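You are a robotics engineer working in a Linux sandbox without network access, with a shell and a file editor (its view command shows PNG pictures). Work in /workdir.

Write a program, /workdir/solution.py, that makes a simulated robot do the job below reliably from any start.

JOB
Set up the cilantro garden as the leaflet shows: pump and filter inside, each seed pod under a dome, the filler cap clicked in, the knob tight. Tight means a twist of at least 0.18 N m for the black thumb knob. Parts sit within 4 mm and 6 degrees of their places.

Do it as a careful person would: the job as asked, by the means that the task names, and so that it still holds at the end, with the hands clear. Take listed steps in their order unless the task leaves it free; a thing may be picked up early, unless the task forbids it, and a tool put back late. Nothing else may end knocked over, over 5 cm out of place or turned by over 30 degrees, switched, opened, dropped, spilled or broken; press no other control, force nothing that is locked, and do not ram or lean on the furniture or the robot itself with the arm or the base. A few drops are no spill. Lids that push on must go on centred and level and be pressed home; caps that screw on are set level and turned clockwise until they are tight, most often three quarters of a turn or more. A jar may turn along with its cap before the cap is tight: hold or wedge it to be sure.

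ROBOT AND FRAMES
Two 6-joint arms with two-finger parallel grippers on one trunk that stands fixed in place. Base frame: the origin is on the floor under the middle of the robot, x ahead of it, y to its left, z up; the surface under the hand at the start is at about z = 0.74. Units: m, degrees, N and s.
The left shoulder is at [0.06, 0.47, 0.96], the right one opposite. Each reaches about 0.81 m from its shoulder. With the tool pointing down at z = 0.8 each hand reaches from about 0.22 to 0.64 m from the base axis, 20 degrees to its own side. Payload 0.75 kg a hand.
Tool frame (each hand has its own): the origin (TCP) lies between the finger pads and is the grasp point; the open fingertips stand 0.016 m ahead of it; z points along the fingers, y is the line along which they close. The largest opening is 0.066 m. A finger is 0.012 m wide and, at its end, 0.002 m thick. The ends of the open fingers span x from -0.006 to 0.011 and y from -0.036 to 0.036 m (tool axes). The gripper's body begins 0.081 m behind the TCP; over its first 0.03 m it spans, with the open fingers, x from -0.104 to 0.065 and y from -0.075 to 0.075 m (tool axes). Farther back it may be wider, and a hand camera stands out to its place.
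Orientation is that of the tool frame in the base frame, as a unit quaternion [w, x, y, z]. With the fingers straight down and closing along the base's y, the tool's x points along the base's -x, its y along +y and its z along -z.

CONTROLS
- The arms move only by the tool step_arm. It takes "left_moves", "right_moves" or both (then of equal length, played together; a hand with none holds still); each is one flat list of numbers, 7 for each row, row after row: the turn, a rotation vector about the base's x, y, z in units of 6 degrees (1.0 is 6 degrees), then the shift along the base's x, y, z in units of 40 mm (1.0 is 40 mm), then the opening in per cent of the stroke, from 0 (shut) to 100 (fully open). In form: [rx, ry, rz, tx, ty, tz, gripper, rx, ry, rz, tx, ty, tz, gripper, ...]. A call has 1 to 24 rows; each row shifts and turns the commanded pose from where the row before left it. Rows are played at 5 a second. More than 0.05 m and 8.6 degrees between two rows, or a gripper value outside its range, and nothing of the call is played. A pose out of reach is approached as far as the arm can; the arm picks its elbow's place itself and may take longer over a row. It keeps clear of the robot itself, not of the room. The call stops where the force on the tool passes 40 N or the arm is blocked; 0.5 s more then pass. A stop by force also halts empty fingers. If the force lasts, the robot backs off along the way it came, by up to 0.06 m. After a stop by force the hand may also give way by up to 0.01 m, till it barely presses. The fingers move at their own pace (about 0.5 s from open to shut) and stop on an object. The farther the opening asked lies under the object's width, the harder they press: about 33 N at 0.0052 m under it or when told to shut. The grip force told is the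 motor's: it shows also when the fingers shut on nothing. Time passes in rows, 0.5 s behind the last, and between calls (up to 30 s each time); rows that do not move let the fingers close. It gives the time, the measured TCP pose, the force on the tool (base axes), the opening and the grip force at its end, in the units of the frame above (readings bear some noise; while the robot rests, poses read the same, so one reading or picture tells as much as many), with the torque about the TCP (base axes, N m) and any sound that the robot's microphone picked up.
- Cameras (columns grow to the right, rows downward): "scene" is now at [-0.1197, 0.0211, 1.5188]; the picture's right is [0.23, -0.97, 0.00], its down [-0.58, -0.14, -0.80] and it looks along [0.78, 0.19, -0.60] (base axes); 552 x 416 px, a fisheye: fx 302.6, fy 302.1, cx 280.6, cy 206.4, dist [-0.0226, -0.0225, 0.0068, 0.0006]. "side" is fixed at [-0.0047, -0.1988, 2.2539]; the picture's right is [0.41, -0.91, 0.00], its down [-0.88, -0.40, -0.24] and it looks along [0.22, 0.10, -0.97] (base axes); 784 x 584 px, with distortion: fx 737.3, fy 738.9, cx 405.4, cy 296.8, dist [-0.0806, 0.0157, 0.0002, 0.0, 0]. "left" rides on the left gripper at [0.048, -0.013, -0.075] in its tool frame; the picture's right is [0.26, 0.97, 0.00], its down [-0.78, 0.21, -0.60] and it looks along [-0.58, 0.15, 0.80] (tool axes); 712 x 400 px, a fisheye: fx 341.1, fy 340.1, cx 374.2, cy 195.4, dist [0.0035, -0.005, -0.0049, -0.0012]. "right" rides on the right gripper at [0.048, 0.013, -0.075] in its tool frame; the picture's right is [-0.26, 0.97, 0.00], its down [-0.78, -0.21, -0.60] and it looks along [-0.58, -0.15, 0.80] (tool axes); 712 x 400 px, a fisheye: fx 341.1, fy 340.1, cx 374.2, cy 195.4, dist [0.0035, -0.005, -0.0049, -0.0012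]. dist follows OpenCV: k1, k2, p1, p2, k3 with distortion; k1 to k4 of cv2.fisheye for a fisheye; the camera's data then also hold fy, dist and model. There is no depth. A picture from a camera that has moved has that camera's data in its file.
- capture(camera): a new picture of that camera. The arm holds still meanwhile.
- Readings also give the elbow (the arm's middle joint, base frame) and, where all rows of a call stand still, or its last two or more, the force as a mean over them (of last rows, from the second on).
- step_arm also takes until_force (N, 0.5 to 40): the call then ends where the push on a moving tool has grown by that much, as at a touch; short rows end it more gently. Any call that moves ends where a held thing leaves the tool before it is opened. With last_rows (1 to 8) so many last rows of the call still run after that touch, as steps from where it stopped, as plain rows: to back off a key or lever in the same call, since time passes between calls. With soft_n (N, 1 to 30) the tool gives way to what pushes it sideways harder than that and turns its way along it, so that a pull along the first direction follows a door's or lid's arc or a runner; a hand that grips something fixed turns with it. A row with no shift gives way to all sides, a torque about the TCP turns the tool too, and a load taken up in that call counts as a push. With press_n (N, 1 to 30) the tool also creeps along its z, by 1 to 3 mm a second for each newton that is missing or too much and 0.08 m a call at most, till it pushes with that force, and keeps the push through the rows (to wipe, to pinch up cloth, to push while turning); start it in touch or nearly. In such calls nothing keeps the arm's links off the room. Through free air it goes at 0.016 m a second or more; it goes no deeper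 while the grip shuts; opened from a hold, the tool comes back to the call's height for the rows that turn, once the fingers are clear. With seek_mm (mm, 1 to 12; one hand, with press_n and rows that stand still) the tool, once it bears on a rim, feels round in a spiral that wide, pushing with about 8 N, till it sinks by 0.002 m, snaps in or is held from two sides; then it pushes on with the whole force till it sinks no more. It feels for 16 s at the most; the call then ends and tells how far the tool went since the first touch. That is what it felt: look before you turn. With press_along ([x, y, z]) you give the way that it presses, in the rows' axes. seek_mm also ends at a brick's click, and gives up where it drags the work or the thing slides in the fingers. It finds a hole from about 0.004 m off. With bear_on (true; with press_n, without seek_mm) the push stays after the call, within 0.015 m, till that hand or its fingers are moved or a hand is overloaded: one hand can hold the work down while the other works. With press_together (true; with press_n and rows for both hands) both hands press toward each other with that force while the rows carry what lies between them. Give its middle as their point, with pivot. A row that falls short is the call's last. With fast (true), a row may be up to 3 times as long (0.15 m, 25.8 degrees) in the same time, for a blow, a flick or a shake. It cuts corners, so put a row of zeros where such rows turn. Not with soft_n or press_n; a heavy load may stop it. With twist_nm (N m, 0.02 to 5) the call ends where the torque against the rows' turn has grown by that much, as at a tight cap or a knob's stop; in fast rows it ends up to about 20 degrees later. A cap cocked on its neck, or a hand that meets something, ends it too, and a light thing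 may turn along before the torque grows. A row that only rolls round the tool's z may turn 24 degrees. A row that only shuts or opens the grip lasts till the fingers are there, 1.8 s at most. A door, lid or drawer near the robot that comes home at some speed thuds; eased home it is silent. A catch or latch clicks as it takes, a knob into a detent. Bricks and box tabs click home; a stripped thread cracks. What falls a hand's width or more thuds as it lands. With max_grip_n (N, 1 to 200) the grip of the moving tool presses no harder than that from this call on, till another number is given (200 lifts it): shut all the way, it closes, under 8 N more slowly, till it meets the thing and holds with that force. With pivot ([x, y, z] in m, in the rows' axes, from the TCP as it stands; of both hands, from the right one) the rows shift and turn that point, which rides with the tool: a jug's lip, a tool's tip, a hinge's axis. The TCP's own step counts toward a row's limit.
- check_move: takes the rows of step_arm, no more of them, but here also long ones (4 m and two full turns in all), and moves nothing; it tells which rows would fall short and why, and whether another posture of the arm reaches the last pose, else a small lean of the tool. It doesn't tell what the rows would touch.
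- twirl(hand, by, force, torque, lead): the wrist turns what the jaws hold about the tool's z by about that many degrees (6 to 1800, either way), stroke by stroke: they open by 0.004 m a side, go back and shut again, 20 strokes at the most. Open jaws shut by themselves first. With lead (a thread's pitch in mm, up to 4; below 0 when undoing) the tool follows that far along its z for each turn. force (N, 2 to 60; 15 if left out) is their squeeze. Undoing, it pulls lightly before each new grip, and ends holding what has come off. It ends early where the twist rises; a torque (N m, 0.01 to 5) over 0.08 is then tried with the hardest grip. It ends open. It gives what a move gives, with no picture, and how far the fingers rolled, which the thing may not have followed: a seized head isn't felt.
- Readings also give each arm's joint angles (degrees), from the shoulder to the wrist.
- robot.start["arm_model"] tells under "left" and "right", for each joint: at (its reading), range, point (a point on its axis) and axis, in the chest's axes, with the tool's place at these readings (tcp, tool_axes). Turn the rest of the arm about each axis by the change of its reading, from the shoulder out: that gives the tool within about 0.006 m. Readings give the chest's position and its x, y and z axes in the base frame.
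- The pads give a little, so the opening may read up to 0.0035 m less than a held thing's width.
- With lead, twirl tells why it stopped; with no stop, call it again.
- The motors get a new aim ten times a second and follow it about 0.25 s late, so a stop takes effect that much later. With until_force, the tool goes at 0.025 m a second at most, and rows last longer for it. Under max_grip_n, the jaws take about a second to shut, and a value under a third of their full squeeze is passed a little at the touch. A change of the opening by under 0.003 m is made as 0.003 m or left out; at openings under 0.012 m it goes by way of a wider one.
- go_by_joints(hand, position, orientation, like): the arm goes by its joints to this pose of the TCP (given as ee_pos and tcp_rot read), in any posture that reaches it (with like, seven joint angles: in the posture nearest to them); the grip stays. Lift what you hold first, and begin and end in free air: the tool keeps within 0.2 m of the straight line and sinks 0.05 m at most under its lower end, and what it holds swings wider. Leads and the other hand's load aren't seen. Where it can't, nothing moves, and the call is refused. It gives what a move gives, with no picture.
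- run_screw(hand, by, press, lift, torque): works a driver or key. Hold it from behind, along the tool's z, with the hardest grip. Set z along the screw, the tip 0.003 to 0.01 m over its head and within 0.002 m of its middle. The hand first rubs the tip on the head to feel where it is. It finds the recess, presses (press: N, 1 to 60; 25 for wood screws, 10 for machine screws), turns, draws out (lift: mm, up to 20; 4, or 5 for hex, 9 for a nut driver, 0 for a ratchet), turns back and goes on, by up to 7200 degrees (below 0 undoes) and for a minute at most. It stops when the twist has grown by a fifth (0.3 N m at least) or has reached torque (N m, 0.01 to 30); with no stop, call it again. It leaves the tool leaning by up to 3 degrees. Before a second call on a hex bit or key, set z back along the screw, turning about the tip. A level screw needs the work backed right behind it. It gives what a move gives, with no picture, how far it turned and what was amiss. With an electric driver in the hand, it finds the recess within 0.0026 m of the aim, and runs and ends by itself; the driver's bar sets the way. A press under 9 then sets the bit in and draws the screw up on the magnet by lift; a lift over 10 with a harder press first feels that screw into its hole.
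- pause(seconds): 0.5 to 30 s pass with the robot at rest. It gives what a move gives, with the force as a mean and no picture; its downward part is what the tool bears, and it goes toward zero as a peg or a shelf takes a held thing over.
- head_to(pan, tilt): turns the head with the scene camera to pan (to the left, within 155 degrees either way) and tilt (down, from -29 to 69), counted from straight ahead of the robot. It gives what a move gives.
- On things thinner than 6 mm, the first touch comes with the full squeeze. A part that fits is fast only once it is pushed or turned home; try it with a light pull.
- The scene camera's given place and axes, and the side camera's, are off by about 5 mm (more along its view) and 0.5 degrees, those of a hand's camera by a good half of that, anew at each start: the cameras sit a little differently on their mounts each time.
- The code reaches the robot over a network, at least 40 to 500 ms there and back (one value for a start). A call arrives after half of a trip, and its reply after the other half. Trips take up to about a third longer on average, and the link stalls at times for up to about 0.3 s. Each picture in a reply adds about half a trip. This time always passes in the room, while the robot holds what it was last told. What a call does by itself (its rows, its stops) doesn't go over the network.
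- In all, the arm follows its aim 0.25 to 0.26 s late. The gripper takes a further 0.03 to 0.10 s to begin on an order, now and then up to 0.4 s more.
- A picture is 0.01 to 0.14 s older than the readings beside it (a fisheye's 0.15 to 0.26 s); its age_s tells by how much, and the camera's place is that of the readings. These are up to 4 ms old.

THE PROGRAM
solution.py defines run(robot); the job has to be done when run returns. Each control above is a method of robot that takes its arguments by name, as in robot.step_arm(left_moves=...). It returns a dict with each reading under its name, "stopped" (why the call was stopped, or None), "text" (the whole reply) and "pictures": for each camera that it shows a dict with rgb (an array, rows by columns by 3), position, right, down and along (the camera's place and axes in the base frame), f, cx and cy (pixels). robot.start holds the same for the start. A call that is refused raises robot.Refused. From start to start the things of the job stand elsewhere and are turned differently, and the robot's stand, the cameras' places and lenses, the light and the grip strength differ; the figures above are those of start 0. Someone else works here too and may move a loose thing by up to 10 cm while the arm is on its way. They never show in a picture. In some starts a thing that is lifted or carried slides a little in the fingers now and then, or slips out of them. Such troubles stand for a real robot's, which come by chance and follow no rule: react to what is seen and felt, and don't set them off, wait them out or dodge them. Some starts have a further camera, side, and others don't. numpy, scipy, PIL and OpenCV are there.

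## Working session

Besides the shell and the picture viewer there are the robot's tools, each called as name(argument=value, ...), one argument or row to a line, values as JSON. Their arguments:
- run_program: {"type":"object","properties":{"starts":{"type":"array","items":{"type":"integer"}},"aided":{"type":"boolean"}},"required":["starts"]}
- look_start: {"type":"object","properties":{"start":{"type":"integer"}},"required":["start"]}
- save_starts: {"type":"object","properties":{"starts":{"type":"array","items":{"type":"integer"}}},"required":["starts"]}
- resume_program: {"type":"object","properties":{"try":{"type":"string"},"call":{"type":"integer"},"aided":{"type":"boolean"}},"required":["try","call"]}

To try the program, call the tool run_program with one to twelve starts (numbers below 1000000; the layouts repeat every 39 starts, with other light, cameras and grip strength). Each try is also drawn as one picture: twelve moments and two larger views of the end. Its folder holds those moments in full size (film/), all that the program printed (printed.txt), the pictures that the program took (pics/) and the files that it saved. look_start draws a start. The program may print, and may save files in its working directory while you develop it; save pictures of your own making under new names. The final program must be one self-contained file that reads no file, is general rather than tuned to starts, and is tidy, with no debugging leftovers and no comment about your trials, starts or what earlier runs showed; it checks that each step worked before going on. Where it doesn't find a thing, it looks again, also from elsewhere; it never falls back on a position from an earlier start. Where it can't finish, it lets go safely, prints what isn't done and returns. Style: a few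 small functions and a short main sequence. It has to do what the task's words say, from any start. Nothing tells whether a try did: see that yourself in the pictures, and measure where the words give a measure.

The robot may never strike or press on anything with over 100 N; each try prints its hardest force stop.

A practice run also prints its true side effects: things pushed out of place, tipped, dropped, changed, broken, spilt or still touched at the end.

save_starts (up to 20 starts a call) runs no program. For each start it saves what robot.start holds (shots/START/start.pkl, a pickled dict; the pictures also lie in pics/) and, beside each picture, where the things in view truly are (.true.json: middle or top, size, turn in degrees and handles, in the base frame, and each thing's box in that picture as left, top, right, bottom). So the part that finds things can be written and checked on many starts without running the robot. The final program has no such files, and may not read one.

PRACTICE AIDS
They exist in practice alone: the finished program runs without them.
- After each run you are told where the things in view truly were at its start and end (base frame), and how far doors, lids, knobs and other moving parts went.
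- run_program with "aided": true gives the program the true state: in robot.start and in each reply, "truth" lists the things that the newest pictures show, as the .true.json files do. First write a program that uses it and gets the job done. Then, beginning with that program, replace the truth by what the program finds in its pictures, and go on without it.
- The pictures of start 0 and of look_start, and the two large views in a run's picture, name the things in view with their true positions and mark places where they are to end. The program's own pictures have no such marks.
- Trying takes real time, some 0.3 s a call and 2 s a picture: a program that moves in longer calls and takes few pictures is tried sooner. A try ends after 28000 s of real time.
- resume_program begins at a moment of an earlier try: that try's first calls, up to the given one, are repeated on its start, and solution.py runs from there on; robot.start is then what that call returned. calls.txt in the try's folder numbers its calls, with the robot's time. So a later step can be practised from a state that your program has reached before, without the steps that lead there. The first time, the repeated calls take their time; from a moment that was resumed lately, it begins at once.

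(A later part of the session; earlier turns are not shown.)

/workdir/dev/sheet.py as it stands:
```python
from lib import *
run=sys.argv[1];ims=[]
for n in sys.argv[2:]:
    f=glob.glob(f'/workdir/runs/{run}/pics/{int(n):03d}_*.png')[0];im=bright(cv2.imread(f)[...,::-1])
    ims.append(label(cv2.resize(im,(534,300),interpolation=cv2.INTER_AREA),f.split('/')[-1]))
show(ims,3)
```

View /workdir/tmp/m1.png

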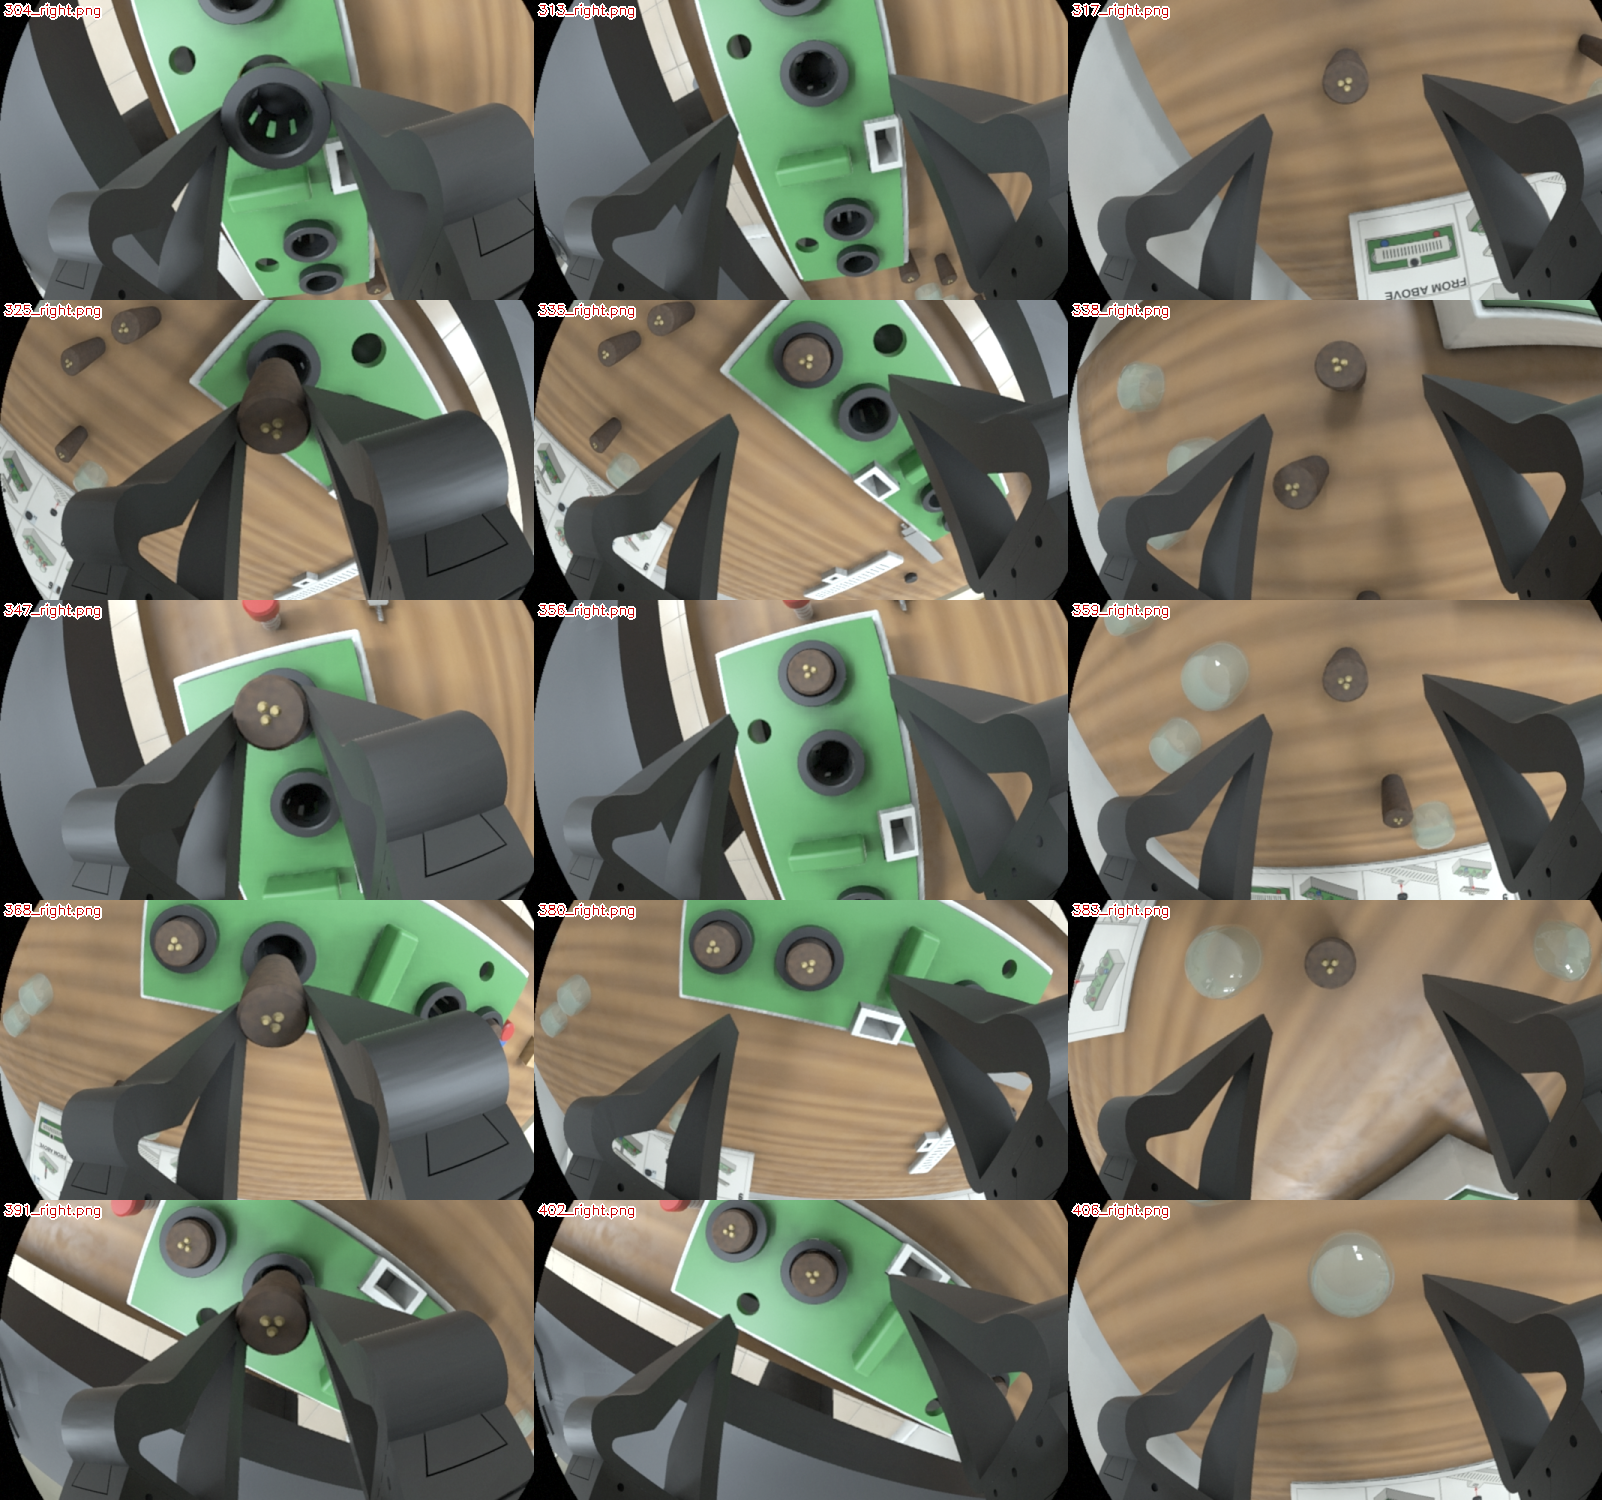

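View /workdir/tmp/m2.png

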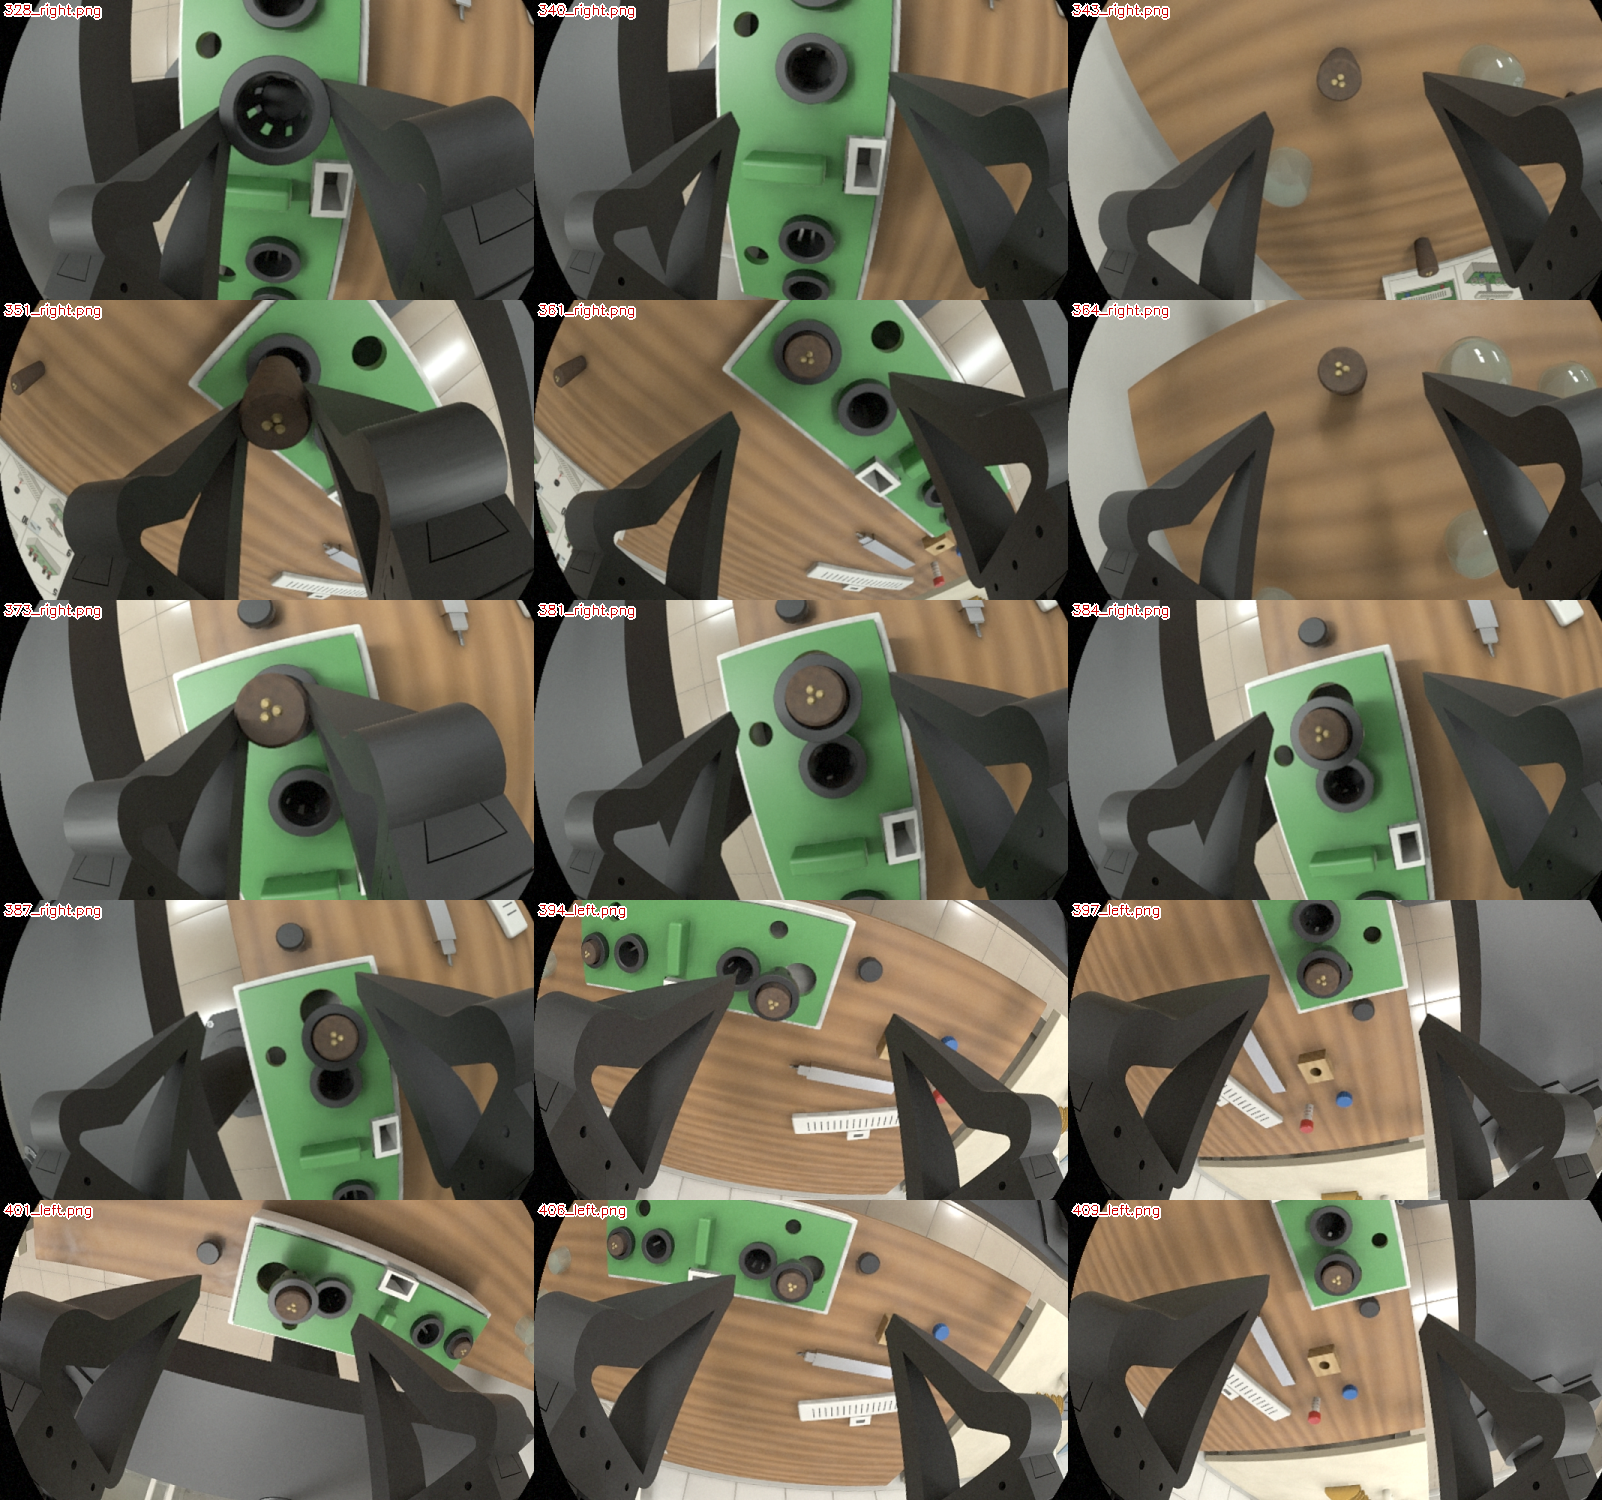

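View /workdir/tmp/m.png

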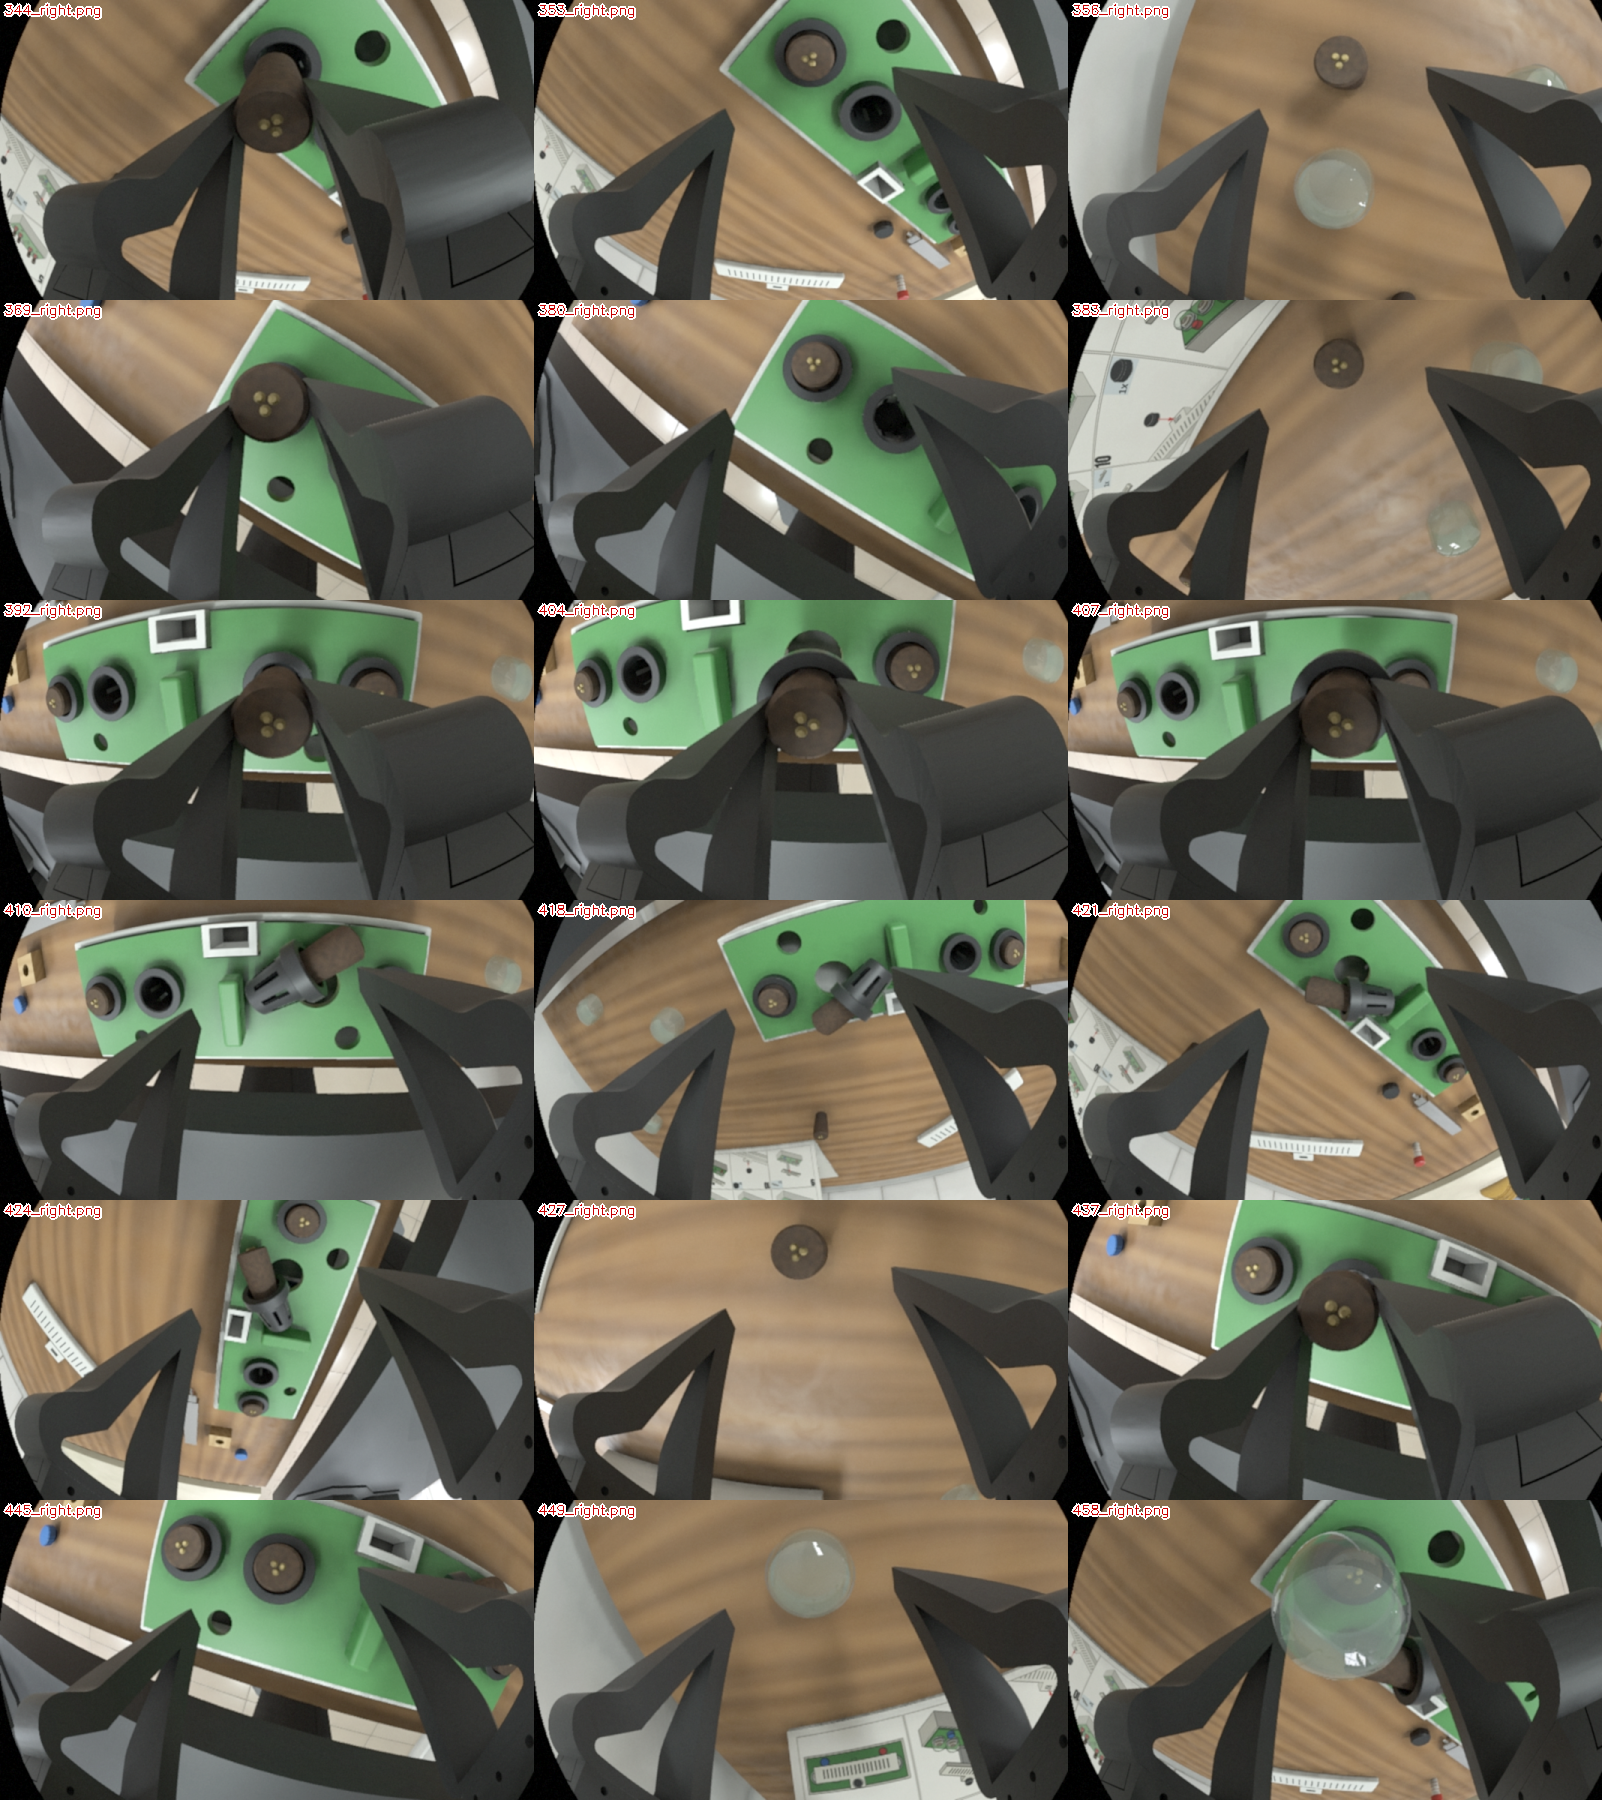

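```bash
cd /workdir/dev; . ~/.env; python sheet.py 042_start68 440 447 452 459 463 466 471 476 485 494 516 527; cp ../tmp/m.png ../tmp/m1.png;  python sheet.py 042_start67 430 438 443 450 481 491 498 509 512 522 563 567; cp ../tmp/m.png ../tmp/m2.png; python sheet.py 042_start67 722 733 742 749 773 783 790 813 824 834 858 868; sed -n 95,215p src/4_arm.py
```

```text
        q, e = self.q if q is None else q, self.errors if errors is None else errors
        return pose(e[12:]) @ forward(self.side, q + e[:6]) @ twist(e[6:12])

    def camera(self, q, errors=None):
        return self.hand(q, errors) @ self.mount

    def joints(self, T):
        e = self.errors
        return backward(self.side, pose(-e[12:]) @ T @ inv(twist(e[6:12]))) - e[:6]

    def play(self, path, pushes=None, **options):
        """Plays joint places as rows. A joint's aim leads it by its friction, so that it arrives.

        With pushes, the tool is in touch and pushes with these forces; its aim then does not follow the readings."""
        def aim(q, push):
            return forward(self.side, q + self.lead + (0 if push is None else give(self.side, q, push)))
        last, rows = self.meant, []
        old = aim(last, self.push)
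        for q, self.push in zip(path, pushes or [None] * len(path)):
            wrist = backed(forward(self.side, q), WRIST)[:3, 3]
            friction = FRICTION + FRICTION_BY_REACH * norm((wrist - shoulder(self.side))[:2])
            moved = np.abs(q - last) > np.where((q - last) * self.lead > 0, 0, 0.03 + friction / 12)
            self.lead, last = np.where(moved, np.sign(q - last) * friction, self.lead), np.where(moved, q, last)
            new = aim(last, self.push)
            row = np.r_[untwist(new @ inv(old))[3:] / 6, (new - old)[:3, 3] / 0.04]
            count = int(max(norm(row[:3]) / 1.4, norm(row[3:]) / 1.2)) + 1
            rows += [[*row / count, self.opening]] * count
            old, self.meant = new, last
        return self.send(rows, **options)

    def send(self, rows, **options):
        for row in rows:
            self.axis = apply(pose(turn=np.multiply(row[:3], 6)), self.axis)
        for k in range(0, len(rows), 24):
            moves = {self.side + "_moves": [float(x) for x in np.ravel(rows[k:k + 24])]}
            if self.note(self.robot.step_arm(**moves, **options))["stopped"]:
                break
            if "out of reach" in self.reply["text"]:
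                self.note(self.robot.pause(seconds=1))
        return self.reply["stopped"]

    def rows(self, way, pace=0.04):
        """The joint places way(0) to way(1) in steps of at most pace, easing off at the end."""
        shares = np.linspace(0, 1, 25)
        T = forward(self.side, np.array([way(t) for t in shares]))
        steps = [max(norm((b - a)[:3, 3]) / pace, norm(untwist(inv(a) @ b)[3:]) / min(7, 1200 * pace))
                 for a, b in zip(T, T[1:])]
        length = np.r_[0, np.cumsum(steps)]
        marks = np.linspace(0, length[-1], int(length[-1]) + 2)[1:]
        if length[-1] * pace > 0.02:
            marks = np.r_[marks[:-1], length[-1] - 0.2 * marks[0], length[-1]]
        return [way(t) for t in np.interp(marks, length, shares)]

    def straight(self, start, end, pace=0.025):
        x = untwist(inv(start) @ end)
        return self.rows(lambda t: self.joints(start @ twist(x * t)), pace)

    def curved(self, start, end, bow=0.0):
        """The way by the joints between two poses. It does not sag, and bows up and toward the shoulder by bow."""
        first, last = self.joints(start), self.joints(end)

        def way(t):
            T = self.hand(first + (last - first) * t)
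            inward = unit((shoulder(self.side) - T[:3, 3]) * [1, 1, 0]) + [0, 0, 0.5]
            T = raised(T, max(0, start[2, 3] + (end - start)[2, 3] * t - T[2, 3]))
            return self.joints(pose(inward * bow * np.sin(np.pi * t)) @ T)
        return self.rows(way)

    def line(self, *poses, pace=0.025, **options):
        starts = (self.hand(self.meant),) + poses
        return self.play(sum((self.straight(a, b, pace) for a, b in zip(starts, poses)), []), **options)

    def work(self, *steps, pace=0.003, **options):
        """Goes through poses in touch with something; each step is a pose and the force to push with there."""
        path, pushes, start = [], [np.zeros(3) if self.push is None else self.push], self.hand(self.meant)
        for T, force in steps:
            rows = self.straight(start, T, pace)
            rows += rows[-1:] * int(norm(force - pushes[-1]) / 5 + 1)
            pushes += [*np.linspace(pushes[-1], force, len(rows))[1:], np.array(force, float)]
            path, start = path + rows, T
        return self.play(path, pushes[1:], **options)

    def settle(self, T, within=0.001, tries=3):
        """Corrects the aim till the tool is at T, but not against something that it has landed on."""
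        before = 1
        for _ in range(tries):
            miss = untwist(inv(self.hand()) @ T)
            if norm(miss[:3] * [1, 1, 0.6]) < within and norm(miss[3:]) < within * 800 or miss[2] > max(0.004, before - 0.001):
                break
            self.line(T)
            before = miss[2]

    def anchor(self):
        """Gives the arm its aim anew, so that the aim's axis is known: round it, the wrist alone can roll."""
        aim = forward(self.side, self.q - SAG)
        half, self.axis = cv2.Rodrigues(aim[:3, :3])[0].ravel() / 2, aim[:3, 2]
        self.note(self.robot.go_by_joints(hand=self.side, position=aim[:3, 3].tolist(),
                                          orientation=np.r_[np.cos(norm(half)), unit(half) * np.sin(norm(half))].tolist()))

    def roll(self, angle, step, **options):
        count, self.push = int(abs(angle) / step) + 1, None
        return self.send([[*self.axis * angle / count / 6, 0, 0, 0, self.opening]] * count, **options)

    def torque(self):
        """The twist with which the tool turns its load clockwise."""
        return -np.array(self.reply[self.side + "_torque"]) @ self.hand()[:3, 2]

    def shift(self, way, count=1, **options):
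        """Moves the aim by this much, wherever the tool has got to."""
        return self.send([[0, 0, 0, *np.array(way) / count / 0.04, self.opening]] * count, **options)

    def spread(self, gap, **options):
        self.opening = float(np.clip(100 * gap / OPEN, 0, 100))
        return self.shift((0, 0, 0), **options)
```

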